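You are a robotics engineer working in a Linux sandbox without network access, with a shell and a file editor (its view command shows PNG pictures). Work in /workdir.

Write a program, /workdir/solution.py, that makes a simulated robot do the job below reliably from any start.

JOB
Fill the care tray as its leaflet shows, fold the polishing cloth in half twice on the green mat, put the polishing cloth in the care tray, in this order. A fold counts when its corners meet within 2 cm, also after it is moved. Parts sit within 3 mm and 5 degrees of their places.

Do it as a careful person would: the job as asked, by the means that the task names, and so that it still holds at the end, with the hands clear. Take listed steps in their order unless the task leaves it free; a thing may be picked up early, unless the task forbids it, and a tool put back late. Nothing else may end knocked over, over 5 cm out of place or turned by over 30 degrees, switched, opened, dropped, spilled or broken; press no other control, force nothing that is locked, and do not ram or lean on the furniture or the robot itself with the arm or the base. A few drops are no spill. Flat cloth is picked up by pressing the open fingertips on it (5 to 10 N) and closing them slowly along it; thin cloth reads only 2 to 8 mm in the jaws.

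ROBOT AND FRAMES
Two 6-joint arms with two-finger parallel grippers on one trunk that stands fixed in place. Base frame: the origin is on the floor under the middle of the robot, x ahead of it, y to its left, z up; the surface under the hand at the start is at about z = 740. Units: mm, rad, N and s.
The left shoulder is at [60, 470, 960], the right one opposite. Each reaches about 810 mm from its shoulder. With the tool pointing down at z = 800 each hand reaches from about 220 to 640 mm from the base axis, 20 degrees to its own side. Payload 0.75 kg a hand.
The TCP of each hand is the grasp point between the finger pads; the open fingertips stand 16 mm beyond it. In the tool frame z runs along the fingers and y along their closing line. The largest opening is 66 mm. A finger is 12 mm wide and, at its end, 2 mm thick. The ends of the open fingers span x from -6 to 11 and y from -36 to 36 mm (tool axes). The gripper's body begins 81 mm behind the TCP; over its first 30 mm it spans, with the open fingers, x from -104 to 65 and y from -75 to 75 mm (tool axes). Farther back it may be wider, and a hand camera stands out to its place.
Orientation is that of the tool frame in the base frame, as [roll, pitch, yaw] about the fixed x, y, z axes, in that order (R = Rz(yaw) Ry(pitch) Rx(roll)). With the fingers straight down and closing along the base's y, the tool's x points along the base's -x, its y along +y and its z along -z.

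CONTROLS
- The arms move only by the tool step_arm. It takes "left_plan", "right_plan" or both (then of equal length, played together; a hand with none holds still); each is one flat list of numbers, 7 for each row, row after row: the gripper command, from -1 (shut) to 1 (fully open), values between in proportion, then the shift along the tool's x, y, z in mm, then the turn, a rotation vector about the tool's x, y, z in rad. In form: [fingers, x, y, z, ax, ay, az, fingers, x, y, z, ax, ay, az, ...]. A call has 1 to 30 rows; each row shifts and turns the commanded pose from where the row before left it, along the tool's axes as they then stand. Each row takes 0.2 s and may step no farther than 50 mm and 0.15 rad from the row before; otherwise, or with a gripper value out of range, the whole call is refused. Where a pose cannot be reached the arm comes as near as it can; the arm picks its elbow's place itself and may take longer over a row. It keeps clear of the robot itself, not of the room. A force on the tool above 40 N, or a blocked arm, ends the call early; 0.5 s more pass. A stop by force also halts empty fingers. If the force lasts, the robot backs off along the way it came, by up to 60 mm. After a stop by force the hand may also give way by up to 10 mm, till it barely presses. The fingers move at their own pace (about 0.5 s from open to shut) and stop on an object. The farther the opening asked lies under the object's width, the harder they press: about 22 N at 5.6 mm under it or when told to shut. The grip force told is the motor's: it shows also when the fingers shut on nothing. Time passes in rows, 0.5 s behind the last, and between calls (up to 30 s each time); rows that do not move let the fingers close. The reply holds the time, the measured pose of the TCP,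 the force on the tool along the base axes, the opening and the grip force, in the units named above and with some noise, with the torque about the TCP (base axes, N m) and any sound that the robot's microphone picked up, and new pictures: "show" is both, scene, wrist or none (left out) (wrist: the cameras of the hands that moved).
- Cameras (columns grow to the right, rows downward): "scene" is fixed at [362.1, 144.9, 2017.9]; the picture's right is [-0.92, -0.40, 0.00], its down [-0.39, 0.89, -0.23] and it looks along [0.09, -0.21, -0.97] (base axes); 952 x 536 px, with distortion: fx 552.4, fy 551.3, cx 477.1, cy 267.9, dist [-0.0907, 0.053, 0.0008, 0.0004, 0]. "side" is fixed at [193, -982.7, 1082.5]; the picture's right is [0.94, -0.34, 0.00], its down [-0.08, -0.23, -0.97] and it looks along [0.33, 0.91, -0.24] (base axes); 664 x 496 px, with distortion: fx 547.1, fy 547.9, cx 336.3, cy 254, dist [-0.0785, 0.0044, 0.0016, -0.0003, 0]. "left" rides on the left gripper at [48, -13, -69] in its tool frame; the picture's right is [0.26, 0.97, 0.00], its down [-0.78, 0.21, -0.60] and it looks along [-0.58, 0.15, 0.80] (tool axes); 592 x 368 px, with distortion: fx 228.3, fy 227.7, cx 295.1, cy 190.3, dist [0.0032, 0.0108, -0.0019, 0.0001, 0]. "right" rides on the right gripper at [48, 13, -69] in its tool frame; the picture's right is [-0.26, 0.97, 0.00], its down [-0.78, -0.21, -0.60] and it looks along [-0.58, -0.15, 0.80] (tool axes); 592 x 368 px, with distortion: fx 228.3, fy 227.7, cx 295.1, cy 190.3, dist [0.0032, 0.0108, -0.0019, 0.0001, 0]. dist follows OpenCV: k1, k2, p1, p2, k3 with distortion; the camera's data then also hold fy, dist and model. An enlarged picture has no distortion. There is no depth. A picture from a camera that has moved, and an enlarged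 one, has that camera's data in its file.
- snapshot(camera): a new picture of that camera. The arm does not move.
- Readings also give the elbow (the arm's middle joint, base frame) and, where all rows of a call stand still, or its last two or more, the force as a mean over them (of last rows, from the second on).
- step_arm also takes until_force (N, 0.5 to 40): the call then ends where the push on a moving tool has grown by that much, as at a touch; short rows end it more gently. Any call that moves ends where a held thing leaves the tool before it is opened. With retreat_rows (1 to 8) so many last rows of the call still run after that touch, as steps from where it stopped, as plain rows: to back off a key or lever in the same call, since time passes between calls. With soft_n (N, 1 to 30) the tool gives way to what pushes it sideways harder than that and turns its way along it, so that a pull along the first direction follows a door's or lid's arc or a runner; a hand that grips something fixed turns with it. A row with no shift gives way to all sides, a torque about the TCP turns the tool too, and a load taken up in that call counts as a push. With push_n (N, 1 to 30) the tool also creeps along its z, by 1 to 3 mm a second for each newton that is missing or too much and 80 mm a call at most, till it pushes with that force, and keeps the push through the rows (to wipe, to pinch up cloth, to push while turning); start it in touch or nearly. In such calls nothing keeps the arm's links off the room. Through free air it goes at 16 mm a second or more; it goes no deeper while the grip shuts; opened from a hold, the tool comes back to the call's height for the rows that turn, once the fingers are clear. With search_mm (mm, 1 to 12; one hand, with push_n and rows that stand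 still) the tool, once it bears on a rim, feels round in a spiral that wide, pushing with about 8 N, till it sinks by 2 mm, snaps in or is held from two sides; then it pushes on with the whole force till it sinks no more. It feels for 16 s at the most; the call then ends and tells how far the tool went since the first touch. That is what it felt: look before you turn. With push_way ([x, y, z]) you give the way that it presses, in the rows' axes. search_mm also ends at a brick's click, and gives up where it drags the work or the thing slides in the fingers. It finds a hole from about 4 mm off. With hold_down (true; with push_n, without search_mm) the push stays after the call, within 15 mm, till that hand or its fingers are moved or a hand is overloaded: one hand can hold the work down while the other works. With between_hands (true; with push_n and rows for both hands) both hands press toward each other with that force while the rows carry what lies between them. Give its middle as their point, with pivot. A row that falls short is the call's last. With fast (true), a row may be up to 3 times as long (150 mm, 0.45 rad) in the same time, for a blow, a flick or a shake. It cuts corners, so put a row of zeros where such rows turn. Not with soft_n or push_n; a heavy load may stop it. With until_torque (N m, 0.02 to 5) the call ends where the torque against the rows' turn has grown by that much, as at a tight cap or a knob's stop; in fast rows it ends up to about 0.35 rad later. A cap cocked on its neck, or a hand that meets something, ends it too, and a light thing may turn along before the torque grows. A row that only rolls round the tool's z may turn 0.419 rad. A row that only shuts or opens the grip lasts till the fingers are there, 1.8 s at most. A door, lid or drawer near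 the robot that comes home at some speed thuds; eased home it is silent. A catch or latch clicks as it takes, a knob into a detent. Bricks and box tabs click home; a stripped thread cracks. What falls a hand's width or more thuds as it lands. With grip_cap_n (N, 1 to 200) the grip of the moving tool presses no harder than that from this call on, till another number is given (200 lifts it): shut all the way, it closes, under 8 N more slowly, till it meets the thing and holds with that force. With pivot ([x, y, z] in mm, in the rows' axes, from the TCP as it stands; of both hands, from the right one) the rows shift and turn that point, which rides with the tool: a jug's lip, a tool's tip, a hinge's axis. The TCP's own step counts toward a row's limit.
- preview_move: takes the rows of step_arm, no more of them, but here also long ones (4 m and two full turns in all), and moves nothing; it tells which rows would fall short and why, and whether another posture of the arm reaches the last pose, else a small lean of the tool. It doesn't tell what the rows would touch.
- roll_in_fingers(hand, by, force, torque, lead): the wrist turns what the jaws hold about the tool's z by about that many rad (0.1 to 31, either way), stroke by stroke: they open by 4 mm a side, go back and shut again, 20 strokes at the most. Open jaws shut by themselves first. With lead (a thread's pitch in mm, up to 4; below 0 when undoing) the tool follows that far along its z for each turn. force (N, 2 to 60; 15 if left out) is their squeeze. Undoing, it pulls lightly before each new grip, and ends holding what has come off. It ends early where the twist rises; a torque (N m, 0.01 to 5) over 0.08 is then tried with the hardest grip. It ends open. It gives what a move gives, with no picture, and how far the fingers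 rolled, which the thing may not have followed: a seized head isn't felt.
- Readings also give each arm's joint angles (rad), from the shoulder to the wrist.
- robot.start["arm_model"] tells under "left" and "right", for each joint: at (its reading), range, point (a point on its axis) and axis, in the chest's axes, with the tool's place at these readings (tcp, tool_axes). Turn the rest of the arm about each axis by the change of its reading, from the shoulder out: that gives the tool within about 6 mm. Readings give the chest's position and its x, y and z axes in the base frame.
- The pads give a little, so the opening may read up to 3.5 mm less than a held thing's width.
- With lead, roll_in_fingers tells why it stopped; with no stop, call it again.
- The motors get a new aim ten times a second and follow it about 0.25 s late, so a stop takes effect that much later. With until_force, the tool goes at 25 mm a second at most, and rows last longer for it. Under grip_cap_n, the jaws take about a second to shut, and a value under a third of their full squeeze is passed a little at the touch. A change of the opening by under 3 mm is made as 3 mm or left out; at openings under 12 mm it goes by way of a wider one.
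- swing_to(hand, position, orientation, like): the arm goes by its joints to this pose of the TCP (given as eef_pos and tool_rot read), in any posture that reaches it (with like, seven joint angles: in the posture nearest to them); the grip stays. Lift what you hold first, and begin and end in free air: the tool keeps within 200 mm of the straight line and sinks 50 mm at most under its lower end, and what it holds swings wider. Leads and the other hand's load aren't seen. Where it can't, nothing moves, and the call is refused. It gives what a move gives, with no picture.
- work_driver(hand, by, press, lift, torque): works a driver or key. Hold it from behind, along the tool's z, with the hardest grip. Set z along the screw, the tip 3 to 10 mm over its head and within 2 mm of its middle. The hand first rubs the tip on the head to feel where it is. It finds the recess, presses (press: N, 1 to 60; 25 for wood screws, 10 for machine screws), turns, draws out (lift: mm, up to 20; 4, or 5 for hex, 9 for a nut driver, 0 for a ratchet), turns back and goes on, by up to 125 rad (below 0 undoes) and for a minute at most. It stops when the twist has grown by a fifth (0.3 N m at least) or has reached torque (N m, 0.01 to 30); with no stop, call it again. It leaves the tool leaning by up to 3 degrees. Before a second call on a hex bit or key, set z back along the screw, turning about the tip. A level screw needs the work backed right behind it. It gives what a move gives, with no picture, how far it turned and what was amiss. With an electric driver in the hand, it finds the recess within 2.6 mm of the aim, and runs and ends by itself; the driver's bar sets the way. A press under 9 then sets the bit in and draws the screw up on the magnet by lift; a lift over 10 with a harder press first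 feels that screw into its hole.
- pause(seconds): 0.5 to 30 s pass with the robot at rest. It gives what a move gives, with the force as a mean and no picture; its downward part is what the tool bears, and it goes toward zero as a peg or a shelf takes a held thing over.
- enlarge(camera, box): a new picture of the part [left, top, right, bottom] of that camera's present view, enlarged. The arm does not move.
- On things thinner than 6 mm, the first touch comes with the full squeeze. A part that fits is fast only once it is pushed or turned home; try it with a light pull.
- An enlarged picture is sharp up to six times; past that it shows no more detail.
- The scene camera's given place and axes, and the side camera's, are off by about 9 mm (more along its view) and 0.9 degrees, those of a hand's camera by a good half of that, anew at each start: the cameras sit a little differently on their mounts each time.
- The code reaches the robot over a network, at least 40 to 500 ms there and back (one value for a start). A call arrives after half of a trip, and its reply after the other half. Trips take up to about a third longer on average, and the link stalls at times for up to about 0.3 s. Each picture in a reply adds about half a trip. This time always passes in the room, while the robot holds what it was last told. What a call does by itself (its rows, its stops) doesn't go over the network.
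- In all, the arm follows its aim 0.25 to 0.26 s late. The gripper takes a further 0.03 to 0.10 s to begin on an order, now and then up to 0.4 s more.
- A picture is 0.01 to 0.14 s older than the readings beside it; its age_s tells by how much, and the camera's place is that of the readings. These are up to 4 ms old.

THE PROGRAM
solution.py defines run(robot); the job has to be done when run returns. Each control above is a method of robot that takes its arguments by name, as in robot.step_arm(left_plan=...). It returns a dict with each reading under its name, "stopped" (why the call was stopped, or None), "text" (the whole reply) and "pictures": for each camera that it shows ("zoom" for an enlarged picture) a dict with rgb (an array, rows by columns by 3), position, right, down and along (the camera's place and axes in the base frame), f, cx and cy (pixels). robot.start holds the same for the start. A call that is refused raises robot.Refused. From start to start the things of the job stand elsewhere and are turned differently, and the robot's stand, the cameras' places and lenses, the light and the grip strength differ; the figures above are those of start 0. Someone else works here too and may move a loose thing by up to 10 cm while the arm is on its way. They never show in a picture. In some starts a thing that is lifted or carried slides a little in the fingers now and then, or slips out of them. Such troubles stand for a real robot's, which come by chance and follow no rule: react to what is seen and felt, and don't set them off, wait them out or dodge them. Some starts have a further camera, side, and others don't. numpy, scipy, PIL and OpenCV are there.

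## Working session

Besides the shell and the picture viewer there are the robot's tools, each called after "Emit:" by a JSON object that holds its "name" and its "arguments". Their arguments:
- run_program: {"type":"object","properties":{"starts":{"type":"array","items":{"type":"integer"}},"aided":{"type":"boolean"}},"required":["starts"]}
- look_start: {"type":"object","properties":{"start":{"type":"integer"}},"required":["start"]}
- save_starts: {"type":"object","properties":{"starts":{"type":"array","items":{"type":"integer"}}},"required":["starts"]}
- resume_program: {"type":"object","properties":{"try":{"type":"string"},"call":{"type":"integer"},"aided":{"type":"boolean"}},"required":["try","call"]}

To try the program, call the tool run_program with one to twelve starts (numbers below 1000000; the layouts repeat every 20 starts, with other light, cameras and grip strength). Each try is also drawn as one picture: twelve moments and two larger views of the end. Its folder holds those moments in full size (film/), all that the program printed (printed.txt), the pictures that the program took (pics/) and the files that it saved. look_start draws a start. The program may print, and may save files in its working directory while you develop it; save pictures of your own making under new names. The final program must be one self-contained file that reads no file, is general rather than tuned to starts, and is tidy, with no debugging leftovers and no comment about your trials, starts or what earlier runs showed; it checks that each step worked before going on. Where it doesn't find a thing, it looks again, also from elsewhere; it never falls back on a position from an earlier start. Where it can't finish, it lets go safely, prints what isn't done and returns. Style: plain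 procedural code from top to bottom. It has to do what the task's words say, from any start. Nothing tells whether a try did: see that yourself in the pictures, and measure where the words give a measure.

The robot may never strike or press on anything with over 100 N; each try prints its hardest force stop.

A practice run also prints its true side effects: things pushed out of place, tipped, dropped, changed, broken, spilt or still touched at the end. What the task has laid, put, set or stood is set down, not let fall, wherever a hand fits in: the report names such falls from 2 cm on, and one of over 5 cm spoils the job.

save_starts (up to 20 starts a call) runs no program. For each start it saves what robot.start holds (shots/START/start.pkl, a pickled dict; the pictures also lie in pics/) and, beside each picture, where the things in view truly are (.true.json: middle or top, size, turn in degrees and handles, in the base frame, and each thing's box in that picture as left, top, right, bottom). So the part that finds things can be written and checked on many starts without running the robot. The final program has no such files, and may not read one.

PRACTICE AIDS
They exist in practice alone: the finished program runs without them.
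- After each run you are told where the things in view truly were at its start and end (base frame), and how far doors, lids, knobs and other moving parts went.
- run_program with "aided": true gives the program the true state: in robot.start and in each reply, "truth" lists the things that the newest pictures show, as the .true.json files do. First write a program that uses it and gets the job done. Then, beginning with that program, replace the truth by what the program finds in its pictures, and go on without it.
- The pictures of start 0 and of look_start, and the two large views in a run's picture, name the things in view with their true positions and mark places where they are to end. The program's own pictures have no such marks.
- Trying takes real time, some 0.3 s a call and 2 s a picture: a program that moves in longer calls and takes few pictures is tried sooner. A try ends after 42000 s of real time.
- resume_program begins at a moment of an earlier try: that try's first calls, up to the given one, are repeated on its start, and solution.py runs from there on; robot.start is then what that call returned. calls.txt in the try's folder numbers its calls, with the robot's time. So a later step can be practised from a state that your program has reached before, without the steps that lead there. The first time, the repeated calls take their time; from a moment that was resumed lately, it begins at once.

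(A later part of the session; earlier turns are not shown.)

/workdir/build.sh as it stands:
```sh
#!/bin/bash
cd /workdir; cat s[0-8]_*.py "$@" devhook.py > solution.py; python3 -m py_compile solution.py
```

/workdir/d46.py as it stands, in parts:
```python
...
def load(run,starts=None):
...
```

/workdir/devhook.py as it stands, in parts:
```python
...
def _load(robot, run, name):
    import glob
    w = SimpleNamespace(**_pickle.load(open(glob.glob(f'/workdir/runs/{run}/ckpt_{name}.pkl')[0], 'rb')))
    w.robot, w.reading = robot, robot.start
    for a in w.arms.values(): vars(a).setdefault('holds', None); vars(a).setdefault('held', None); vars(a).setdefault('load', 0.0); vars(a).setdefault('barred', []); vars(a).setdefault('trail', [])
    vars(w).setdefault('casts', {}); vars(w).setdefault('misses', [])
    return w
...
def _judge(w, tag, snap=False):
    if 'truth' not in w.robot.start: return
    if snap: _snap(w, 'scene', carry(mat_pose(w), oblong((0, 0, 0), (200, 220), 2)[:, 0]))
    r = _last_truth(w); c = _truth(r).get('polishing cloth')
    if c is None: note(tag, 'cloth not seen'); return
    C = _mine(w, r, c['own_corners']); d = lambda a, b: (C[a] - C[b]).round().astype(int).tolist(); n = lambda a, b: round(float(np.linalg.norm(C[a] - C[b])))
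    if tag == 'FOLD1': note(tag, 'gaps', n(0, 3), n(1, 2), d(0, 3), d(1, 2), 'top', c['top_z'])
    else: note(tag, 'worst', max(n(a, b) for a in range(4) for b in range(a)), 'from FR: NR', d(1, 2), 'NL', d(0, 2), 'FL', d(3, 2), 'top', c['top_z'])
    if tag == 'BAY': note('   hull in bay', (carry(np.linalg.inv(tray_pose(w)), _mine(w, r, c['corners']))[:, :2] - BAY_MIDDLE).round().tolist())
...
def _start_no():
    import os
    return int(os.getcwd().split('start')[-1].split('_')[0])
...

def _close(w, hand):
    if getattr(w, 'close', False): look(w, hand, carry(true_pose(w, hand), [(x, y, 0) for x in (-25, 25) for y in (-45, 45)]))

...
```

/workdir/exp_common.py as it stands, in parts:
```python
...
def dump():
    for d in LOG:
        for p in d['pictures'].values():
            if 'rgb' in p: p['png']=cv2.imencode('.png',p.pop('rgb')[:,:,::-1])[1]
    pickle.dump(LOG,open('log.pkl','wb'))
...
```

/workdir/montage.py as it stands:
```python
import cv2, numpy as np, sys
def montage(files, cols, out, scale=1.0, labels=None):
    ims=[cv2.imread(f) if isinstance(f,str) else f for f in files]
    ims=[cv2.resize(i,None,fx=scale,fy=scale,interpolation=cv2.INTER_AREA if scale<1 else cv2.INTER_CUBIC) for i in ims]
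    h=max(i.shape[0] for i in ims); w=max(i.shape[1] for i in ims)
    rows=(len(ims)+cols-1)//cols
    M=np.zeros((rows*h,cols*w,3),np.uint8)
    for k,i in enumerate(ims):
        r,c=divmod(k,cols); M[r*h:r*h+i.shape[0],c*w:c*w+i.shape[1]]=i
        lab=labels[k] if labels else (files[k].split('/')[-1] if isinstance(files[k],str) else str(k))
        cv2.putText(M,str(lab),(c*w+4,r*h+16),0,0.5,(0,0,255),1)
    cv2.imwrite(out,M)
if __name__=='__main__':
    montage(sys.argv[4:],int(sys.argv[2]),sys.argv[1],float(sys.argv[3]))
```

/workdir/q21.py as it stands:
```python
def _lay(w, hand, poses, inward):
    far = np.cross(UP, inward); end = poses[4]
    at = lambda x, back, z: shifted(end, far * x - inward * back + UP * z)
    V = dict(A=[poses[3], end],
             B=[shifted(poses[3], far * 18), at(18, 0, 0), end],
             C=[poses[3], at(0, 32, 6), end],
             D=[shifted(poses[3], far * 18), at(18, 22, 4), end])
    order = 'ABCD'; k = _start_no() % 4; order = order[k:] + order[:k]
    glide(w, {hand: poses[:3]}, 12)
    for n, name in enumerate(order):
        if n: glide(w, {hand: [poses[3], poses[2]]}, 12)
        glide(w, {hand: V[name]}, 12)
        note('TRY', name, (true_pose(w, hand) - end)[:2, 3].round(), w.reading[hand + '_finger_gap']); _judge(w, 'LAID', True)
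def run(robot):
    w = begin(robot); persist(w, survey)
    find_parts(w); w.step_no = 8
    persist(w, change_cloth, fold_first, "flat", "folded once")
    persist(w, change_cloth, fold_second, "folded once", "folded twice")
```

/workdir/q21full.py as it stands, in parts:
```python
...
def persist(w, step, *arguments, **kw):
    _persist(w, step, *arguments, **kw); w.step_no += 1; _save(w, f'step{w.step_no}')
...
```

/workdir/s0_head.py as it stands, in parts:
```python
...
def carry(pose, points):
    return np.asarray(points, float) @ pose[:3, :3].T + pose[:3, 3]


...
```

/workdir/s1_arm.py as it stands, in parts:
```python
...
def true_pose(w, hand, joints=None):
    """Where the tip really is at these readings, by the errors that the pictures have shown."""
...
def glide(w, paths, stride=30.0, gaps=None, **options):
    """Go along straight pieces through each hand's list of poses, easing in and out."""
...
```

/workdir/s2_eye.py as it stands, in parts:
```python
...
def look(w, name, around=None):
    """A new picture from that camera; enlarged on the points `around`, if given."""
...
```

Emit:
{"name": "run_program", "arguments": {"starts": [202,203,205,206,207,208,209,211,212,213], "aided": true}}

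```text
start 202: the program ran to its end; ended at 272 s after 113 calls; force stops 0; side effects: none; picture: runs/092_start202/film.png
truly, at the start (base frame, mm): polish tin middle [659.0, 257.0, 758.0], turned -84.0 degrees; oil bottle middle [431.0, 317.0, 784.0], turned -110.0 degrees; wax brush middle [576.0, 201.0, 781.0], turned 81.0 degrees; beech touch up pen middle [500.0, 220.0, 792.0], turned -90.0 degrees; white touch up pen middle [500.0, 300.0, 792.0], turned -90.0 degrees; beech filler stick middle [585.0, 294.0, 770.0], turned -67.0 degrees; white filler stick middle [360.0, 213.0, 770.0], turned 85.0 degrees; polishing cloth middle [479.0, -26.0, 745.0], its own corners [[321.0, 93.0, 743.0], [353.0, -183.0, 743.0], [636.0, -136.0, 743.0], [608.0, 118.0, 743.0]], 94% lying open; green mat top [470.0, -15.0, 742.0], turned -90.0 degrees; care tray top [526.0, -320.0, 744.0], turned -90.0 degrees; care tray middle [470.0, -320.0, 755.0], turned -90.0 degrees
truly, at the end (base frame, mm): polish tin middle [659.0, 257.0, 758.0], turned -84.0 degrees; oil bottle middle [431.0, 317.0, 784.0], turned -110.0 degrees; wax brush middle [576.0, 201.0, 781.0], turned 81.0 degrees; beech touch up pen middle [500.0, 220.0, 792.0], turned -90.0 degrees; white touch up pen middle [500.0, 300.0, 792.0], turned -90.0 degrees; beech filler stick middle [585.0, 294.0, 770.0], turned -67.0 degrees; white filler stick middle [360.0, 213.0, 770.0], turned 85.0 degrees; polishing cloth middle [377.0, -50.0, 746.0], its own corners [[441.0, -114.0, 752.0], [444.0, -118.0, 743.0], [444.0, -116.0, 745.0], [443.0, -120.0, 749.0]], 25% lying open; green mat top [470.0, -15.0, 742.0], turned -90.0 degrees; care tray top [526.0, -320.0, 744.0], turned -90.0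 degrees; riser side middle [365.0, -630.0, 780.0], turned 90.0 degrees; riser divider middle [435.0, -630.0, 780.0], turned 90.0 degrees; riser side middle [505.0, -630.0, 780.0], turned 90.0 degrees; small drawer box middle [570.0, 580.0, 762.0], turned -90.0 degrees; care tray middle [470.0, -320.0, 755.0], turned -90.0 degrees
cpu 11.8

start 203: the program ran to its end; ended at 240 s after 107 calls; force stops 0; side effects: none; picture: runs/092_start203/film.png
truly, at the start (base frame, mm): polish tin middle [368.0, 330.0, 758.0], turned -145.0 degrees; oil bottle middle [591.0, 291.0, 784.0], turned 178.0 degrees; wax brush middle [396.0, 414.0, 781.0], turned 82.0 degrees; beech touch up pen middle [500.0, 270.0, 792.0], turned -90.0 degrees; white touch up pen middle [500.0, 350.0, 792.0], turned -90.0 degrees; beech filler stick middle [426.0, 256.0, 770.0], turned -60.0 degrees; white filler stick middle [314.0, 255.0, 770.0], turned 44.0 degrees; polishing cloth middle [479.0, 44.0, 744.0], its own corners [[339.0, 185.0, 743.0], [331.0, -93.0, 743.0], [618.0, -88.0, 743.0], [627.0, 168.0, 743.0]], 94% lying open; green mat top [470.0, 35.0, 742.0], turned -90.0 degrees; care tray top [526.0, -270.0, 744.0], turned -90.0 degrees; care tray middle [470.0, -270.0, 755.0], turned -90.0 degrees
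truly, at the end (base frame, mm): polish tin middle [368.0, 330.0, 758.0], turned -145.0 degrees; oil bottle middle [591.0, 291.0, 784.0], turned 178.0 degrees; wax brush middle [396.0, 414.0, 781.0], turned 82.0 degrees; beech touch up pen middle [500.0, 270.0, 792.0], turned -90.0 degrees; white touch up pen middle [500.0, 350.0, 792.0], turned -90.0 degrees; beech filler stick middle [426.0, 256.0, 770.0], turned -60.0 degrees; white filler stick middle [314.0, 255.0, 770.0], turned 44.0 degrees; polishing cloth middle [385.0, -11.0, 746.0], its own corners [[451.0, -72.0, 752.0], [454.0, -81.0, 743.0], [453.0, -80.0, 745.0], [452.0, -80.0, 747.0]], 27% lying open; green mat top [470.0, 35.0, 742.0], turned -90.0 degrees; care tray top [526.0, -270.0, 744.0], turned -90.0 degrees; riser side middle [365.0, -580.0, 780.0], turned 90.0 degrees; riser divider middle [435.0, -580.0, 780.0], turned 90.0 degrees; riser side middle [505.0, -580.0, 780.0], turned 90.0 degrees; small drawer box middle [570.0, 630.0, 762.0], turned -90.0 degrees; care tray middle [470.0, -270.0, 755.0], turned -90.0 degrees
cpu 11.0

start 205: the program ran to its end; ended at 240 s after 105 calls; force stops 0; side effects: none; picture: runs/092_start205/film.png
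truly, at the start (base frame, mm): polish tin middle [612.0, 318.0, 758.0], turned -7.0 degrees; oil bottle middle [294.0, 393.0, 784.0], turned -30.0 degrees; wax brush middle [376.0, 254.0, 781.0], turned -67.0 degrees; beech touch up pen middle [450.0, 220.0, 792.0], turned -90.0 degrees; white touch up pen middle [450.0, 300.0, 792.0], turned -90.0 degrees; beech filler stick middle [528.0, 281.0, 770.0], turned -44.0 degrees; white filler stick middle [427.0, 367.0, 770.0], turned -178.0 degrees; polishing cloth middle [425.0, -5.0, 744.0], its own corners [[283.0, 133.0, 743.0], [280.0, -144.0, 743.0], [566.0, -134.0, 743.0], [571.0, 121.0, 743.0]], 93% lying open; green mat top [420.0, -15.0, 742.0], turned -90.0 degrees; care tray top [476.0, -320.0, 744.0], turned -90.0 degrees; care tray middle [420.0, -320.0, 755.0], turned -90.0 degrees
truly, at the end (base frame, mm): polish tin middle [612.0, 318.0, 758.0], turned -7.0 degrees; oil bottle middle [294.0, 393.0, 784.0], turned -30.0 degrees; wax brush middle [376.0, 254.0, 781.0], turned -67.0 degrees; beech touch up pen middle [450.0, 220.0, 792.0], turned -90.0 degrees; white touch up pen middle [450.0, 300.0, 792.0], turned -90.0 degrees; beech filler stick middle [528.0, 281.0, 770.0], turned -44.0 degrees; white filler stick middle [427.0, 367.0, 770.0], turned -178.0 degrees; polishing cloth middle [378.0, -49.0, 746.0], its own corners [[443.0, -113.0, 756.0], [447.0, -117.0, 743.0], [447.0, -114.0, 745.0], [443.0, -122.0, 749.0]], 26% lying open; green mat top [420.0, -15.0, 742.0], turned -90.0 degrees; care tray top [476.0, -320.0, 744.0], turned -90.0 degrees; riser side middle [315.0, -630.0, 780.0], turned 90.0 degrees; riser divider middle [385.0, -630.0, 780.0], turned 90.0 degrees; riser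 side middle [455.0, -630.0, 780.0], turned 90.0 degrees; small drawer box middle [520.0, 580.0, 762.0], turned -90.0 degrees; care tray middle [420.0, -320.0, 755.0], turned -90.0 degrees; riser back middle [615.0, -710.0, 780.0], turned -90.0 degrees
cpu 11.2

start 206: the program ran to its end; ended at 262 s after 111 calls; force stops 0; side effects: none; picture: runs/092_start206/film.png
truly, at the start (base frame, mm): polish tin middle [363.0, 207.0, 758.0], turned -30.0 degrees; oil bottle middle [640.0, 254.0, 784.0], turned -147.0 degrees; wax brush middle [442.0, 289.0, 781.0], turned -5.0 degrees; beech touch up pen middle [500.0, 220.0, 792.0], turned -90.0 degrees; white touch up pen middle [500.0, 300.0, 792.0], turned -90.0 degrees; beech filler stick middle [389.0, 284.0, 770.0], turned 134.0 degrees; white filler stick middle [299.0, 235.0, 770.0], turned 4.0 degrees; polishing cloth middle [462.0, 0.0, 744.0], its own corners [[311.0, 129.0, 743.0], [326.0, -149.0, 743.0], [612.0, -120.0, 743.0], [600.0, 136.0, 743.0]], 94% lying open; green mat top [470.0, -15.0, 742.0], turned -90.0 degrees; care tray top [526.0, -320.0, 744.0], turned -90.0 degrees; care tray middle [470.0, -320.0, 755.0], turned -90.0 degrees
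truly, at the end (base frame, mm): polish tin middle [363.0, 207.0, 758.0], turned -30.0 degrees; oil bottle middle [640.0, 254.0, 784.0], turned -147.0 degrees; wax brush middle [442.0, 289.0, 781.0], turned -5.0 degrees; beech touch up pen middle [500.0, 220.0, 792.0], turned -90.0 degrees; white touch up pen middle [500.0, 300.0, 792.0], turned -90.0 degrees; beech filler stick middle [389.0, 284.0, 770.0], turned 134.0 degrees; white filler stick middle [299.0, 235.0, 770.0], turned 4.0 degrees; polishing cloth middle [373.0, -65.0, 747.0], its own corners [[420.0, -130.0, 750.0], [443.0, -137.0, 743.0], [442.0, -134.0, 745.0], [425.0, -147.0, 754.0]], 26% lying open; green mat top [470.0, -15.0, 742.0], turned -90.0 degrees; care tray top [526.0, -320.0, 744.0], turned -90.0 degrees; riser side middle [365.0, -630.0, 780.0], turned 90.0 degrees; riser divider middle [435.0, -630.0, 780.0], turned 90.0 degrees; riser side middle [505.0, -630.0, 780.0], turned 90.0 degrees; care tray middle [470.0, -320.0, 755.0], turned -90.0 degrees; small drawer box middle [570.0, 580.0, 762.0], turned -90.0 degrees
cpu 13.6

start 207: the program ran to its end; ended at 240 s after 105 calls; force stops 0; side effects: none; picture: runs/092_start207/film.png
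truly, at the start (base frame, mm): polish tin middle [297.0, 352.0, 758.0], turned -122.0 degrees; oil bottle middle [494.0, 353.0, 784.0], turned -66.0 degrees; wax brush middle [674.0, 273.0, 781.0], turned -173.0 degrees; beech touch up pen middle [450.0, 270.0, 792.0], turned -90.0 degrees; white touch up pen middle [450.0, 350.0, 792.0], turned -90.0 degrees; beech filler stick middle [375.0, 408.0, 770.0], turned 78.0 degrees; white filler stick middle [296.0, 229.0, 770.0], turned 102.0 degrees; polishing cloth middle [425.0, 51.0, 744.0], its own corners [[266.0, 169.0, 743.0], [299.0, -107.0, 743.0], [582.0, -59.0, 743.0], [553.0, 196.0, 743.0]], 94% lying open; green mat top [420.0, 35.0, 742.0], turned -90.0 degrees; care tray top [476.0, -270.0, 744.0], turned -90.0 degrees; care tray middle [420.0, -270.0, 755.0], turned -90.0 degrees; small drawer box middle [520.0, 630.0, 762.0], turned -90.0 degrees; care kit leaflet middle [772.0, -83.0, 873.0], turned -79.0 degrees
truly, at the end (base frame, mm): polish tin middle [297.0, 352.0, 758.0], turned -122.0 degrees; oil bottle middle [494.0, 353.0, 784.0], turned -66.0 degrees; wax brush middle [674.0, 273.0, 781.0], turned -173.0 degrees; beech touch up pen middle [450.0, 270.0, 792.0], turned -90.0 degrees; white touch up pen middle [450.0, 350.0, 792.0], turned -90.0 degrees; beech filler stick middle [375.0, 408.0, 770.0], turned 78.0 degrees; white filler stick middle [296.0, 229.0, 770.0], turned 102.0 degrees; polishing cloth middle [375.0, -26.0, 746.0], its own corners [[442.0, -89.0, 753.0], [441.0, -96.0, 743.0], [443.0, -95.0, 744.0], [443.0, -94.0, 748.0]], 27% lying open; green mat top [420.0, 35.0, 742.0], turned -90.0 degrees; care tray top [476.0, -270.0, 744.0], turned -90.0 degrees; riser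 side middle [315.0, -580.0, 780.0], turned 90.0 degrees; riser divider middle [385.0, -580.0, 780.0], turned 90.0 degrees; riser side middle [455.0, -580.0, 780.0], turned 90.0 degrees; small drawer box middle [520.0, 630.0, 762.0], turned -90.0 degrees; care tray middle [420.0, -270.0, 755.0], turned -90.0 degrees; riser back middle [615.0, -660.0, 780.0], turned -90.0 degrees
cpu 11.8

start 208: the program ran to its end; ended at 273 s after 112 calls; force stops 0; side effects: none; picture: runs/092_start208/film.png
truly, at the start (base frame, mm): polish tin middle [384.0, 371.0, 758.0], turned 94.0 degrees; oil bottle middle [541.0, 319.0, 784.0], turned -16.0 degrees; wax brush middle [461.0, 475.0, 781.0], turned 172.0 degrees; beech touch up pen middle [500.0, 320.0, 792.0], turned -90.0 degrees; white touch up pen middle [500.0, 400.0, 792.0], turned -90.0 degrees; beech filler stick middle [667.0, 292.0, 770.0], turned 77.0 degrees; white filler stick middle [645.0, 460.0, 770.0], turned -85.0 degrees; polishing cloth middle [481.0, 89.0, 744.0], its own corners [[327.0, 214.0, 743.0], [349.0, -63.0, 743.0], [634.0, -27.0, 743.0], [615.0, 228.0, 743.0]], 94% lying open; green mat top [470.0, 85.0, 742.0], turned -90.0 degrees; care tray top [526.0, -220.0, 744.0], turned -90.0 degrees; small drawer box middle [570.0, 680.0, 762.0], turned -90.0 degrees; care tray middle [470.0, -220.0, 755.0], turned -90.0 degrees
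truly, at the end (base frame, mm): polish tin middle [384.0, 371.0, 758.0], turned 94.0 degrees; oil bottle middle [541.0, 319.0, 784.0], turned -16.0 degrees; wax brush middle [461.0, 475.0, 781.0], turned 172.0 degrees; beech touch up pen middle [500.0, 320.0, 792.0], turned -90.0 degrees; white touch up pen middle [500.0, 400.0, 792.0], turned -90.0 degrees; beech filler stick middle [667.0, 292.0, 770.0], turned 77.0 degrees; white filler stick middle [645.0, 460.0, 770.0], turned -85.0 degrees; polishing cloth middle [377.0, 25.0, 746.0], its own corners [[446.0, -35.0, 753.0], [447.0, -44.0, 743.0], [446.0, -41.0, 745.0], [446.0, -42.0, 749.0]], 27% lying open; green mat top [470.0, 85.0, 742.0], turned -90.0 degrees; care tray top [526.0, -220.0, 744.0], turned -90.0 degrees; riser side middle [365.0, -530.0, 780.0], turned 90.0 degrees; riser divider middle [435.0, -530.0, 780.0], turned 90.0 degrees; riser side middle [505.0, -530.0, 780.0], turned 90.0 degrees; small drawer box middle [570.0, 680.0, 762.0], turned -90.0 degrees
cpu 11.5

start 209: the program ran to its end; ended at 292 s after 132 calls; force stops 0; side effects: none; picture: runs/092_start209/film.png
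truly, at the start (base frame, mm): polish tin middle [462.0, 392.0, 758.0], turned 62.0 degrees; oil bottle middle [323.0, 239.0, 784.0], turned -144.0 degrees; wax brush middle [681.0, 169.0, 781.0], turned -97.0 degrees; beech touch up pen middle [500.0, 220.0, 792.0], turned -90.0 degrees; white touch up pen middle [500.0, 300.0, 792.0], turned -90.0 degrees; beech filler stick middle [340.0, 292.0, 770.0], turned 137.0 degrees; white filler stick middle [430.0, 268.0, 770.0], turned -160.0 degrees; polishing cloth middle [475.0, -32.0, 744.0], its own corners [[315.0, 85.0, 743.0], [351.0, -191.0, 743.0], [633.0, -140.0, 743.0], [602.0, 114.0, 743.0]], 94% lying open; green mat top [470.0, -15.0, 742.0], turned -90.0 degrees; care tray top [526.0, -320.0, 744.0], turned -90.0 degrees; care tray middle [470.0, -320.0, 755.0], turned -90.0 degrees; small drawer box middle [570.0, 580.0, 762.0], turned -90.0 degrees
truly, at the end (base frame, mm): polish tin middle [462.0, 392.0, 758.0], turned 62.0 degrees; oil bottle middle [323.0, 239.0, 784.0], turned -144.0 degrees; wax brush middle [681.0, 169.0, 781.0], turned -97.0 degrees; beech touch up pen middle [500.0, 220.0, 792.0], turned -90.0 degrees; white touch up pen middle [500.0, 300.0, 792.0], turned -90.0 degrees; beech filler stick middle [340.0, 292.0, 770.0], turned 137.0 degrees; white filler stick middle [430.0, 268.0, 770.0], turned -160.0 degrees; polishing cloth middle [380.0, -16.0, 747.0], its own corners [[441.0, -70.0, 750.0], [451.0, -87.0, 744.0], [455.0, -77.0, 745.0], [446.0, -87.0, 752.0]], 26% lying open; green mat top [470.0, -15.0, 742.0], turned -90.0 degrees; care tray top [526.0, -320.0, 744.0], turned -90.0 degrees; riser side middle [365.0, -630.0, 780.0], turned 90.0 degrees; riser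 divider middle [435.0, -630.0, 780.0], turned 90.0 degrees; riser side middle [505.0, -630.0, 780.0], turned 90.0 degrees; care tray middle [470.0, -320.0, 755.0], turned -90.0 degrees; small drawer box middle [570.0, 580.0, 762.0], turned -90.0 degrees
Trying again: the left hand did not get the cloth.
cpu 13.4

start 211: the program ran to its end; ended at 274 s after 113 calls; force stops 0; side effects: none; picture: runs/092_start211/film.png
truly, at the start (base frame, mm): polish tin middle [316.0, 386.0, 758.0], turned 70.0 degrees; oil bottle middle [511.0, 368.0, 784.0], turned 174.0 degrees; wax brush middle [648.0, 268.0, 781.0], turned -154.0 degrees; beech touch up pen middle [500.0, 220.0, 792.0], turned -90.0 degrees; white touch up pen middle [500.0, 300.0, 792.0], turned -90.0 degrees; beech filler stick middle [367.0, 216.0, 770.0], turned 123.0 degrees; white filler stick middle [295.0, 227.0, 770.0], turned -24.0 degrees; polishing cloth middle [469.0, -30.0, 744.0], its own corners [[319.0, 100.0, 743.0], [332.0, -177.0, 743.0], [617.0, -151.0, 743.0], [608.0, 105.0, 743.0]], 94% lying open; green mat top [470.0, -15.0, 742.0], turned -90.0 degrees; care tray top [526.0, -320.0, 744.0], turned -90.0 degrees; care tray middle [470.0, -320.0, 755.0], turned -90.0 degrees; small drawer box middle [570.0, 580.0, 762.0], turned -90.0 degrees
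truly, at the end (base frame, mm): polish tin middle [316.0, 386.0, 758.0], turned 70.0 degrees; oil bottle middle [511.0, 368.0, 784.0], turned 174.0 degrees; wax brush middle [648.0, 268.0, 781.0], turned -154.0 degrees; beech touch up pen middle [500.0, 220.0, 792.0], turned -90.0 degrees; white touch up pen middle [500.0, 300.0, 792.0], turned -90.0 degrees; beech filler stick middle [367.0, 216.0, 770.0], turned 123.0 degrees; white filler stick middle [295.0, 227.0, 770.0], turned -24.0 degrees; polishing cloth middle [373.0, -46.0, 746.0], its own corners [[435.0, -113.0, 751.0], [439.0, -118.0, 743.0], [440.0, -118.0, 745.0], [435.0, -118.0, 748.0]], 27% lying open; green mat top [470.0, -15.0, 742.0], turned -90.0 degrees; care tray top [526.0, -320.0, 744.0], turned -90.0 degrees; riser side middle [365.0, -630.0, 780.0], turned 90.0 degrees; riser divider middle [435.0, -630.0, 780.0], turned 90.0 degrees; riser side middle [505.0, -630.0, 780.0], turned 90.0 degrees; care tray middle [470.0, -320.0, 755.0], turned -90.0 degrees; small drawer box middle [570.0, 580.0, 762.0], turned -90.0 degrees
cpu 11.9

start 212: the program ran to its end; ended at 235 s after 109 calls; force stops 0; side effects: none; picture: runs/092_start212/film.png
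truly, at the start (base frame, mm): polish tin middle [421.0, 244.0, 758.0], turned 155.0 degrees; oil bottle middle [331.0, 229.0, 784.0], turned -67.0 degrees; wax brush middle [479.0, 377.0, 781.0], turned -111.0 degrees; beech touch up pen middle [500.0, 220.0, 792.0], turned -90.0 degrees; white touch up pen middle [500.0, 300.0, 792.0], turned -90.0 degrees; beech filler stick middle [665.0, 277.0, 770.0], turned -81.0 degrees; white filler stick middle [698.0, 192.0, 770.0], turned -148.0 degrees; polishing cloth middle [475.0, -19.0, 744.0], its own corners [[323.0, 108.0, 743.0], [340.0, -169.0, 743.0], [626.0, -137.0, 743.0], [611.0, 118.0, 743.0]], 94% lying open; green mat top [470.0, -15.0, 742.0], turned -90.0 degrees; care tray top [526.0, -320.0, 744.0], turned -90.0 degrees; care tray middle [470.0, -320.0, 755.0], turned -90.0 degrees
truly, at the end (base frame, mm): polish tin middle [421.0, 244.0, 758.0], turned 155.0 degrees; oil bottle middle [331.0, 229.0, 784.0], turned -67.0 degrees; wax brush middle [479.0, 377.0, 781.0], turned -111.0 degrees; beech touch up pen middle [500.0, 220.0, 792.0], turned -90.0 degrees; white touch up pen middle [500.0, 300.0, 792.0], turned -90.0 degrees; beech filler stick middle [665.0, 277.0, 770.0], turned -81.0 degrees; white filler stick middle [698.0, 192.0, 770.0], turned -148.0 degrees; polishing cloth middle [377.0, -55.0, 747.0], its own corners [[450.0, -100.0, 753.0], [444.0, -127.0, 744.0], [445.0, -119.0, 745.0], [446.0, -128.0, 753.0]], 27% lying open; green mat top [470.0, -15.0, 742.0], turned -90.0 degrees; care tray top [526.0, -320.0, 744.0], turned -90.0 degrees; riser side middle [365.0, -630.0, 780.0], turned 90.0 degrees; riser divider middle [435.0, -630.0, 780.0], turned 90.0 degrees;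 riser side middle [505.0, -630.0, 780.0], turned 90.0 degrees; care tray middle [470.0, -320.0, 755.0], turned -90.0 degrees; small drawer box middle [570.0, 580.0, 762.0], turned -90.0 degrees
cpu 12.1

start 213: the program ran to its end; ended at 247 s after 108 calls; force stops 0; side effects: none; picture: runs/092_start213/film.png
truly, at the start (base frame, mm): polish tin middle [644.0, 268.0, 758.0], turned -165.0 degrees; oil bottle middle [691.0, 182.0, 784.0], turned -3.0 degrees; wax brush middle [467.0, 283.0, 781.0], turned -112.0 degrees; beech touch up pen middle [550.0, 220.0, 792.0], turned -90.0 degrees; white touch up pen middle [550.0, 300.0, 792.0], turned -90.0 degrees; beech filler stick middle [400.0, 352.0, 770.0], turned -49.0 degrees; white filler stick middle [613.0, 350.0, 770.0], turned -53.0 degrees; polishing cloth middle [528.0, -30.0, 744.0], its own corners [[375.0, 96.0, 743.0], [394.0, -181.0, 743.0], [679.0, -148.0, 743.0], [664.0, 108.0, 743.0]], 94% lying open; green mat top [520.0, -15.0, 742.0], turned -90.0 degrees; care tray top [576.0, -320.0, 744.0], turned -90.0 degrees; small drawer box middle [620.0, 580.0, 762.0], turned -90.0 degrees; care tray middle [520.0, -320.0, 755.0], turned -90.0 degrees
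truly, at the end (base frame, mm): polish tin middle [644.0, 268.0, 758.0], turned -165.0 degrees; oil bottle middle [691.0, 182.0, 784.0], turned -3.0 degrees; wax brush middle [467.0, 283.0, 781.0], turned -112.0 degrees; beech touch up pen middle [550.0, 220.0, 792.0], turned -90.0 degrees; white touch up pen middle [550.0, 300.0, 792.0], turned -90.0 degrees; beech filler stick middle [400.0, 352.0, 770.0], turned -49.0 degrees; white filler stick middle [613.0, 350.0, 770.0], turned -53.0 degrees; polishing cloth middle [423.0, 14.0, 746.0], its own corners [[487.0, -50.0, 751.0], [494.0, -54.0, 743.0], [495.0, -53.0, 745.0], [486.0, -55.0, 749.0]], 27% lying open; green mat top [520.0, -15.0, 742.0], turned -90.0 degrees; care tray top [576.0, -320.0, 744.0], turned -90.0 degrees; riser side middle [415.0, -630.0, 780.0], turned 90.0 degrees; riser divider middle [485.0, -630.0, 780.0], turned 90.0 degrees; riser side middle [555.0, -630.0, 780.0], turned 90.0 degrees; care tray middle [520.0, -320.0, 755.0], turned -90.0 degrees; small drawer box middle [620.0, 580.0, 762.0], turned -90.0 degrees
cpu 12.1
```

```bash
cd /workdir
for d in runs/092_*; do echo "== ${d: -3} $(grep -E 'swept|lifted|FOLD1' $d/notes.txt | sed -E 's/FOLD1 gaps ([0-9]+ [0-9]+).*/F1 \1/; s/swept \[([^]]*)\].*/sw \1/; s/lifted/l/' | tr '\n' ' ' | tr -s ' ')"; grep -E 'TRY|LAID|FOLD2' $d/notes.txt | sed -E 's/ top .*//; s/from FR: //; s/, /,/g; s/TRY //; s/LAID worst//; s/NR \[[^]]*\] //' | tr '\n' ' ' | sed -E 's/ ([A-D]) \[/\n\1 [/g' | tr -s ' '; echo; done
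```

```text
== 202 F1 2 2 sw 29.2 35. l 4.2 33 F1 2 2 
C [1. 1.] 4.2 80 NL [-15,73,7] FL [-13,75,16]
D [2. 1.] 4.2 81 NL [-13,74,7] FL [-11,76,18]
A [0. 0.] 4.2 82 NL [-18,75,4] FL [-14,77,17]
B [0. 1.] 4.2 81 NL [-19,76,4] FL [-13,75,17] FOLD2 worst 10 NL [-3,2,7] FL [-1,-4,4] 
== 203 F1 2 2 sw 27.7 34.3 l 6.0 15 F1 2 2 
D [0. 1.] 4.9 77 NL [-12,72,11] FL [-11,72,18]
A [0. 2.] 4.9 77 NL [-12,72,8] FL [-10,73,15]
B [-2. 0.] 4.9 73 NL [-13,69,10] FL [-11,68,17]
C [1. 0.] 4.9 74 NL [-11,71,9] FL [-9,70,17] FOLD2 worst 13 NL [-2,8,7] FL [-1,0,2] 
== 205 F1 2 2 sw 25.6 32.2 l 4.7 24 F1 15 3 
B [-0. -0.] 4.3 74 NL [-11,64,5] FL [-15,68,12]
C [ 0. -1.] 4.3 74 NL [-13,69,5] FL [-16,69,8]
D [1. 1.] 4.3 76 NL [-12,69,5] FL [-15,71,10]
A [ 1. -2.] 4.3 77 NL [-15,71,5] FL [-18,71,9] FOLD2 worst 14 NL [-4,1,11] FL [-4,-8,4] 
== 206 F1 2 4 sw 36.2 38.9 l 2.9 33 F1 31 5 
C [1. 0.] 2.6 84 NL [-26,64,30] FL [-23,60,48]
D [-1. -1.] 2.6 85 NL [-24,65,25] FL [-26,60,49]
A [-0. -0.] 2.6 84 NL [-26,65,27] FL [-24,60,47]
B [-1. 0.] 2.6 89 NL [-23,67,24] FL [-27,63,50] FOLD2 worst 25 NL [-22,4,5] FL [-17,-13,9] 
== 207 F1 2 2 sw 29.6 35.8 l 4.8 32 
D [ 0. -0.] 4.6 77 NL [-11,71,6] FL [-9,73,18]
A [-1. -0.] 4.6 81 NL [-16,76,6] FL [-12,77,19]
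B [-1. -1.] 4.6 80 NL [-14,74,4] FL [-10,75,20]
C [2. 0.] 4.6 82 NL [-13,76,5] FL [-10,78,19] FOLD2 worst 12 NL [-1,6,9] FL [0,1,4] 
== 208 F1 3 4 sw 25.7 31.8 l 4.6 29 F1 1 4 
A [1. 2.] 4.6 80 NL [-13,73,8] FL [-13,74,15]
B [-2. -1.] 4.6 74 NL [-13,67,7] FL [-13,68,14]
C [-2. -1.] 4.6 76 NL [-14,69,6] FL [-14,70,14]
D [ 0. -0.] 4.6 77 NL [-13,70,8] FL [-13,71,17] FOLD2 worst 13 NL [0,6,8] FL [0,-1,4] 
== 209 F1 2 4 sw 24.3 33.8 sw 30.1 37. l 4.1 5 F1 9 10 
B [-2. -1.] 3.5 88 NL [-35,70,7] FL [-46,68,6]
C [-2. 1.] 3.5 92 NL [-36,72,5] FL [-49,70,4]
D [-1. 1.] 3.5 91 NL [-34,72,5] FL [-47,70,4]
A [-1. 1.] 3.5 92 NL [-35,73,5] FL [-48,71,3] FOLD2 worst 21 NL [-14,7,5] FL [-9,-10,7] 
== 211 F1 2 2 sw 27.1 33.7 l 5.0 24 F1 3 2 
D [-0. -0.] 4.8 76 NL [-14,75,4] FL [-10,73,19]
A [2. 1.] 4.8 82 NL [-15,80,4] FL [-12,79,18]
B [1. 1.] 4.8 81 NL [-12,75,5] FL [-11,77,21]
C [-0. 3.] 4.8 82 NL [-14,80,5] FL [-11,79,17] FOLD2 worst 10 NL [-5,5,6] FL [-5,0,3] 
== 212 F1 2 2 sw 29.7 33.6 l 3.0 21 F1 7 8 
A [-1. -2.] 3.0 96 NL [-28,73,32] FL [-29,76,35]
B [ 0. -1.] 3.0 97 NL [-25,82,24] FL [-22,77,27]
C [-1. 0.] 3.0 92 NL [-12,71,18] FL [-27,79,15]
D [ 1. -1.] 3.0 92 NL [-13,74,18] FL [-24,79,17] FOLD2 worst 29 NL [5,19,8] FL [1,-9,8] 
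== 213 F1 2 2 sw 28.9 34.6 l 5.4 23 F1 2 2 
B [-0. -0.] 5.1 78 NL [-16,71,6] FL [-16,73,17]
C [-1. 0.] 5.1 82 NL [-21,77,5] FL [-20,77,14]
D [-1. 0.] 5.1 80 NL [-18,75,5] FL [-18,75,15]
A [-2. -1.] 5.1 80 NL [-21,75,4] FL [-20,75,15] FOLD2 worst 11 NL [-8,3,6] FL [-9,-2,4] 
```

```bash
cd /workdir && cat > d51.py <<'E'
import glob,re,sys
rows=[]
for d in sorted(sum([glob.glob(f'runs/{r}_*') for r in sys.argv[1:]],[])):
    try: t=open(d+'/notes.txt').read()
    except: continue
    for m in re.finditer(r'fold 2: (.*?)\n(.*?)(?=fold 2:|carry|\Z)',t,re.S):
        b=m[2]; g=lambda p:(re.findall(p,b) or [''])
        felt=g(r'felt \[(.*?)\] \[(.*?)\] (\S+)')[0]; jog=g(r'jog (\S+) \[(.*?)\] \[(.*?)\] (\S+)')[0]; sw=g(r'swept \[(.*?)\] \[(.*?)\] (\S+)')[0]
        if not sw: continue
        f2=g(r'FOLD2 worst (\d+)')[0]; lf=g(r'lifted (\S+ \S+)')[0]; cl=g(r'closed (\S+ \S+)')[0]
        rows.append((float(lf.split()[0]) if lf else 99, re.sub(' +',' ',f"{d[5:8]}_{d[-3:]} {m[1].split()[2]},{m[1].split()[4]} felt {felt[0]}|{felt[1]} jog {jog[0]} {jog[1]}|{jog[2]} sw {sw[0]}|{sw[1]} F{sw[2]} c {cl} l {lf} -> {f2}")))
for _,r in sorted(rows): print(r)
E
python3 d51.py 090 091 092
```

```text
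090_202 0,24 felt -9.7 42. |3.4 2.3 jog 1.7 0.9 39.2|0.6 6.8 sw 32.8 38.6|1.1 2.9 F9.7 c 6.1 4 l 2.7 33 -> 22
092_206 0,24 felt -12. 39.2|3.3 2.8 jog 2.0 -2.4 36.2|0.8 6.5 sw 36.2 38.9|1.9 2.8 F14.3 c 2.9 33 l 2.9 33 -> 25
090_209 0,12 felt -10.2 41.6|3.3 2.5 jog 1.8 -0.4 38.6|0.7 6.3 sw 33.9 36.8|1.3 2.2 F17.6 c 3.0 23 l 3.0 23 -> 18
092_212 0,24 felt -12.7 39.3|2.7 1.8 jog 1.3 -3.6 34.5|0.5 6.2 sw 29.7 33.6|1.8 2.9 F3.1 c 4.0 12 l 3.0 21 -> 29
090_207 0,18 felt -8.3 43.6|3.8 3.3 jog 1.7 1.3 39.1|1.6 7.3 sw 36.4 39.4|2.6 3.6 F12.8 c 3.1 32 l 3.1 31 -> 22
091_207 0,24 felt -10.3 41.7|3.5 3. jog 1.7 -2.2 35.8|1.3 6.8 sw 33.9 39. |1.8 3.4 F10.2 c 5.3 4 l 3.2 12 -> 28
092_209 0,12 felt -10.4 41.2|3.1 2.4 jog 1.9 -0.5 37.4|0.5 5.9 sw 30.1 37. |1.3 3.6 F14.6 c 7.3 8 l 4.1 5 -> 21
092_202 0,18 felt -12.1 39.1|4. 2.7 jog 1.7 -0.2 37.8|1. 7. sw 29.2 35. |1.5 3.3 F9.4 c 6.1 6 l 4.2 33 -> 10
090_203 6,6 felt -8.2 43.5|3. 2.2 jog 0.9 2.7 40.8|1.3 6.9 sw 30.9 35.4|1.5 2.6 F16.6 c 4.7 32 l 4.4 32 -> 14
090_213 0,12 felt -8.9 42.6|3.2 2.6 jog 1.2 4.5 42.3|1.5 6.9 sw 26.3 33.7|1.5 3.5 F12.1 c 7.7 5 l 4.5 23 -> 19
092_208 0,0 felt -8.4 42.6|2.7 2. jog 1.6 3.9 41.6|0.4 6.3 sw 25.7 31.8|0.7 2.5 F9.4 c 6.4 7 l 4.6 29 -> 13
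092_205 0,18 felt -10. 41.8|3.1 2.3 jog 1.0 4.5 41.8|1.3 7.3 sw 25.6 32.2|1.3 2.9 F6.9 c 6.8 4 l 4.7 24 -> 14
092_207 0,18 felt -9.2 42.5|3.4 2.8 jog 1.6 0.6 38.8|1.2 6.8 sw 29.6 35.8|1.6 3.5 F7.6 c 6.5 6 l 4.8 32 -> 12
092_211 0,18 felt -7.9 43.4|3.1 2.5 jog 1.4 2.4 40.7|1. 6.7 sw 27.1 33.7|1.1 3. F12.0 c 6.8 6 l 5.0 24 -> 10
090_208 0,0 felt -9.1 43.1|2.6 2. jog 1.9 1.9 39.7|0.1 5.9 sw 30.9 36. |1.5 3.1 F0.9 c 5.3 29 l 5.3 29 -> 18
092_213 0,12 felt -8.4 42.8|2.8 2.4 jog 0.9 -0.8 37.2|1.5 7. sw 28.9 34.6|1.6 3. F11.2 c 5.8 23 l 5.4 23 -> 11
090_212 0,18 felt -10.9 40.1|2.7 1.9 jog 0.9 0. 38.1|1. 6.5 sw 23.5 30.8|0.7 2.5 F12.7 c 7.5 5 l 5.8 18 -> 12
092_203 6,6 felt -9.7 42.3|3.3 2.5 jog 1.2 0. 38.1|1.3 7. sw 27.7 34.3|1.6 3.3 F11.0 c 6.8 10 l 6.0 15 -> 13
090_211 0,18 felt -9.4 42.3|3.6 2.7 jog 1.7 -1.1 37.4|0.9 6.4 sw 32.1 38.7|1.6 3.8 F14.2 c 7.0 14 l 6.3 10 -> 14
090_205 0,18 felt -10.4 41.3|3.2 2.2 jog 1.3 2.5 40.5|1. 6.9 sw 23. 30.3|1.1 3. F11.4 c 7.6 8 l 6.8 10 -> 12
092_209 0,12 felt -9.5 42.1|2.9 2.3 jog 1.8 -0.6 38.2|0.6 6.3 sw 24.3 33.8|1.1 4.1 F12.1 c 10.0 22 l -> 
```

```bash
cd /workdir && grep -h "checkpoint step9" runs/092_start{206,212,208,207}/notes.txt && cat > q22.py <<'E'
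_PICS = []
def _close(w, hand):
    if w.reading[hand + '_finger_gap'] < 12:
        v = look(w, hand, carry(true_pose(w, hand), [(x, y, 0) for x in (-25, 25) for y in (-45, 45)])); _PICS.append(v.rgb); _pickle.dump(_PICS, open('close.pkl', 'wb'))
def _lay(w, hand, poses, inward):
    _close(w, hand); glide(w, {hand: poses[:3]}, 12); _close(w, hand); glide(w, {hand: poses[3:5]}, 12); _close(w, hand)
def run(robot):
    w = _load(robot, f'092_start{_start_no()}', 'step9')
    persist(w, change_cloth, fold_second, "folded once", "folded twice")
E
python3 - <<'E'
s=open('/workdir/devhook.py').read()
s=s.replace("def _close(w, hand):\n    if getattr(w, 'close', False)","def _close0(w, hand):\n    if getattr(w, 'close', False)")
s+="\nif '_close' not in globals(): _close = _close0\n"
open('/workdir/devhook.py','w').write(s)
E
./build.sh q22.py
```

```text
checkpoint step9 after call 78
checkpoint step9 after call 76
checkpoint step9 after call 81
checkpoint step9 after call 76
```

Emit:
{"name": "resume_program", "arguments": {"try": "092_start206", "call": 76, "aided": true}}

```text
start 206: the program ran to its end; ended at 245 s after 31 calls; force stops 0; side effects: none; picture: runs/093_start206/film.png
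truly, at the start (base frame, mm): polish tin middle [363.0, 207.0, 758.0], turned -30.0 degrees; oil bottle middle [640.0, 254.0, 784.0], turned -147.0 degrees; wax brush middle [442.0, 289.0, 781.0], turned -5.0 degrees; beech touch up pen middle [500.0, 220.0, 792.0], turned -90.0 degrees; white touch up pen middle [500.0, 300.0, 792.0], turned -90.0 degrees; beech filler stick middle [389.0, 284.0, 770.0], turned 134.0 degrees; white filler stick middle [299.0, 235.0, 770.0], turned 4.0 degrees; polishing cloth middle [462.0, 0.0, 744.0], its own corners [[311.0, 129.0, 743.0], [326.0, -149.0, 743.0], [612.0, -120.0, 743.0], [600.0, 136.0, 743.0]], 94% lying open; green mat top [470.0, -15.0, 742.0], turned -90.0 degrees; care tray top [526.0, -320.0, 744.0], turned -90.0 degrees; care tray middle [470.0, -320.0, 755.0], turned -90.0 degrees
truly, at the end (base frame, mm): polish tin middle [363.0, 207.0, 758.0], turned -30.0 degrees; oil bottle middle [640.0, 254.0, 784.0], turned -147.0 degrees; wax brush middle [442.0, 289.0, 781.0], turned -5.0 degrees; beech touch up pen middle [500.0, 220.0, 792.0], turned -90.0 degrees; white touch up pen middle [500.0, 300.0, 792.0], turned -90.0 degrees; beech filler stick middle [389.0, 284.0, 770.0], turned 134.0 degrees; white filler stick middle [299.0, 235.0, 770.0], turned 4.0 degrees; polishing cloth middle [375.0, -65.0, 747.0], its own corners [[427.0, -129.0, 757.0], [445.0, -133.0, 743.0], [446.0, -128.0, 745.0], [433.0, -147.0, 755.0]], 26% lying open; green mat top [470.0, -15.0, 742.0], turned -90.0 degrees; care tray top [526.0, -320.0, 744.0], turned -90.0 degrees; riser side middle [365.0, -630.0, 780.0], turned 90.0 degrees; riser divider middle [435.0, -630.0, 780.0], turned 90.0 degrees; riser side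 middle [505.0, -630.0, 780.0], turned 90.0 degrees; care tray middle [470.0, -320.0, 755.0], turned -90.0 degrees; small drawer box middle [570.0, 580.0, 762.0], turned -90.0 degrees
cpu 1.4
```

```bash
cd /workdir && grep "checkpoint step9" runs/092_start{206,212,208,207}/notes.txt; ls runs | tail -2
```

```text
runs/092_start206/notes.txt:checkpoint step9 after call 78
runs/092_start212/notes.txt:checkpoint step9 after call 76
runs/092_start208/notes.txt:checkpoint step9 after call 81
runs/092_start207/notes.txt:checkpoint step9 after call 76
092_start213
093_start206
```

Emit:
{"name": "resume_program", "arguments": {"try": "092_start208", "call": 81, "aided": true}}

```text
start 208: the program ran to its end; ended at 251 s after 26 calls; force stops 0; side effects: none; picture: runs/094_start208/film.png
truly, at the start (base frame, mm): polish tin middle [384.0, 371.0, 758.0], turned 94.0 degrees; oil bottle middle [541.0, 319.0, 784.0], turned -16.0 degrees; wax brush middle [461.0, 475.0, 781.0], turned 172.0 degrees; beech touch up pen middle [500.0, 320.0, 792.0], turned -90.0 degrees; white touch up pen middle [500.0, 400.0, 792.0], turned -90.0 degrees; beech filler stick middle [667.0, 292.0, 770.0], turned 77.0 degrees; white filler stick middle [645.0, 460.0, 770.0], turned -85.0 degrees; polishing cloth middle [481.0, 89.0, 744.0], its own corners [[327.0, 214.0, 743.0], [349.0, -63.0, 743.0], [634.0, -27.0, 743.0], [615.0, 228.0, 743.0]], 94% lying open; green mat top [470.0, 85.0, 742.0], turned -90.0 degrees; care tray top [526.0, -220.0, 744.0], turned -90.0 degrees; small drawer box middle [570.0, 680.0, 762.0], turned -90.0 degrees; care tray middle [470.0, -220.0, 755.0], turned -90.0 degrees
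truly, at the end (base frame, mm): polish tin middle [384.0, 371.0, 758.0], turned 94.0 degrees; oil bottle middle [541.0, 319.0, 784.0], turned -16.0 degrees; wax brush middle [461.0, 475.0, 781.0], turned 172.0 degrees; beech touch up pen middle [500.0, 320.0, 792.0], turned -90.0 degrees; white touch up pen middle [500.0, 400.0, 792.0], turned -90.0 degrees; beech filler stick middle [667.0, 292.0, 770.0], turned 77.0 degrees; white filler stick middle [645.0, 460.0, 770.0], turned -85.0 degrees; polishing cloth middle [376.0, 27.0, 746.0], its own corners [[445.0, -32.0, 752.0], [445.0, -44.0, 743.0], [445.0, -41.0, 745.0], [445.0, -37.0, 750.0]], 26% lying open; green mat top [470.0, 85.0, 742.0], turned -90.0 degrees; care tray top [526.0, -220.0, 744.0], turned -90.0 degrees; riser side middle [365.0, -530.0, 780.0], turned 90.0 degrees; riser divider middle [435.0, -530.0, 780.0], turned 90.0 degrees; riser side middle [505.0, -530.0, 780.0], turned 90.0 degrees; small drawer box middle [570.0, 680.0, 762.0], turned -90.0 degrees
cpu 1.2
```

Emit:
{"name": "resume_program", "arguments": {"try": "092_start212", "call": 76, "aided": true}}

```text
start 212: the program ran to its end; ended at 218 s after 26 calls; force stops 0; side effects: none; picture: runs/095_start212/film.png
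truly, at the start (base frame, mm): polish tin middle [421.0, 244.0, 758.0], turned 155.0 degrees; oil bottle middle [331.0, 229.0, 784.0], turned -67.0 degrees; wax brush middle [479.0, 377.0, 781.0], turned -111.0 degrees; beech touch up pen middle [500.0, 220.0, 792.0], turned -90.0 degrees; white touch up pen middle [500.0, 300.0, 792.0], turned -90.0 degrees; beech filler stick middle [665.0, 277.0, 770.0], turned -81.0 degrees; white filler stick middle [698.0, 192.0, 770.0], turned -148.0 degrees; polishing cloth middle [475.0, -19.0, 744.0], its own corners [[323.0, 108.0, 743.0], [340.0, -169.0, 743.0], [626.0, -137.0, 743.0], [611.0, 118.0, 743.0]], 94% lying open; green mat top [470.0, -15.0, 742.0], turned -90.0 degrees; care tray top [526.0, -320.0, 744.0], turned -90.0 degrees; care tray middle [470.0, -320.0, 755.0], turned -90.0 degrees
truly, at the end (base frame, mm): polish tin middle [421.0, 244.0, 758.0], turned 155.0 degrees; oil bottle middle [331.0, 229.0, 784.0], turned -67.0 degrees; wax brush middle [479.0, 377.0, 781.0], turned -111.0 degrees; beech touch up pen middle [500.0, 220.0, 792.0], turned -90.0 degrees; white touch up pen middle [500.0, 300.0, 792.0], turned -90.0 degrees; beech filler stick middle [665.0, 277.0, 770.0], turned -81.0 degrees; white filler stick middle [698.0, 192.0, 770.0], turned -148.0 degrees; polishing cloth middle [372.0, -65.0, 746.0], its own corners [[438.0, -128.0, 751.0], [441.0, -134.0, 743.0], [441.0, -133.0, 745.0], [439.0, -134.0, 749.0]], 27% lying open; green mat top [470.0, -15.0, 742.0], turned -90.0 degrees; care tray top [526.0, -320.0, 744.0], turned -90.0 degrees; riser side middle [365.0, -630.0, 780.0], turned 90.0 degrees; riser divider middle [435.0, -630.0, 780.0], turned 90.0 degrees;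 riser side middle [505.0, -630.0, 780.0], turned 90.0 degrees; care tray middle [470.0, -320.0, 755.0], turned -90.0 degrees; small drawer box middle [570.0, 580.0, 762.0], turned -90.0 degrees
cpu 1.5
```

```bash
cd /workdir && python3 d51.py 093 094 095; cat > d52.py <<'E'
import sys,pickle,cv2,glob
from montage import montage
ims=[]
for d in sum([sorted(glob.glob(f'runs/{r}*')) for r in sys.argv[2:]],[]):
    for im in pickle.load(open(d+'/close.pkl','rb'))[-int(sys.argv[1]):]:
        im=cv2.resize(im[...,::-1],(330,205),interpolation=cv2.INTER_AREA); cv2.putText(im,d[5:],(30,14),0,.45,(255,255,255),1); ims.append(im)
montage(ims,int(sys.argv[1]),'v/a.png')
E
python3 d52.py 4 093 094 095
```

```text
093_206 0,24 felt -10.6 40.9|3.4 2.7 jog 1.9 -2.4 35.9|0.8 6.1 sw 37.8 40.5|4.7 5.6 F14.0 c 2.9 33 l 2.9 33 -> 25
094_208 0,0 felt -7.2 43.8|2.3 2. jog 1.4 5.7 43.5|0.5 6.4 sw 24. 30.4|0.8 2.6 F11.3 c 6.6 9 l 4.6 29 -> 15
095_212 0,24 felt -8.1 43.7|2. 1.6 jog 1.1 -0.1 38.5|0.5 5.9 sw 24.8 32.8|0.4 2.5 F13.6 c 8.2 6 l 7.0 11 -> 10
```

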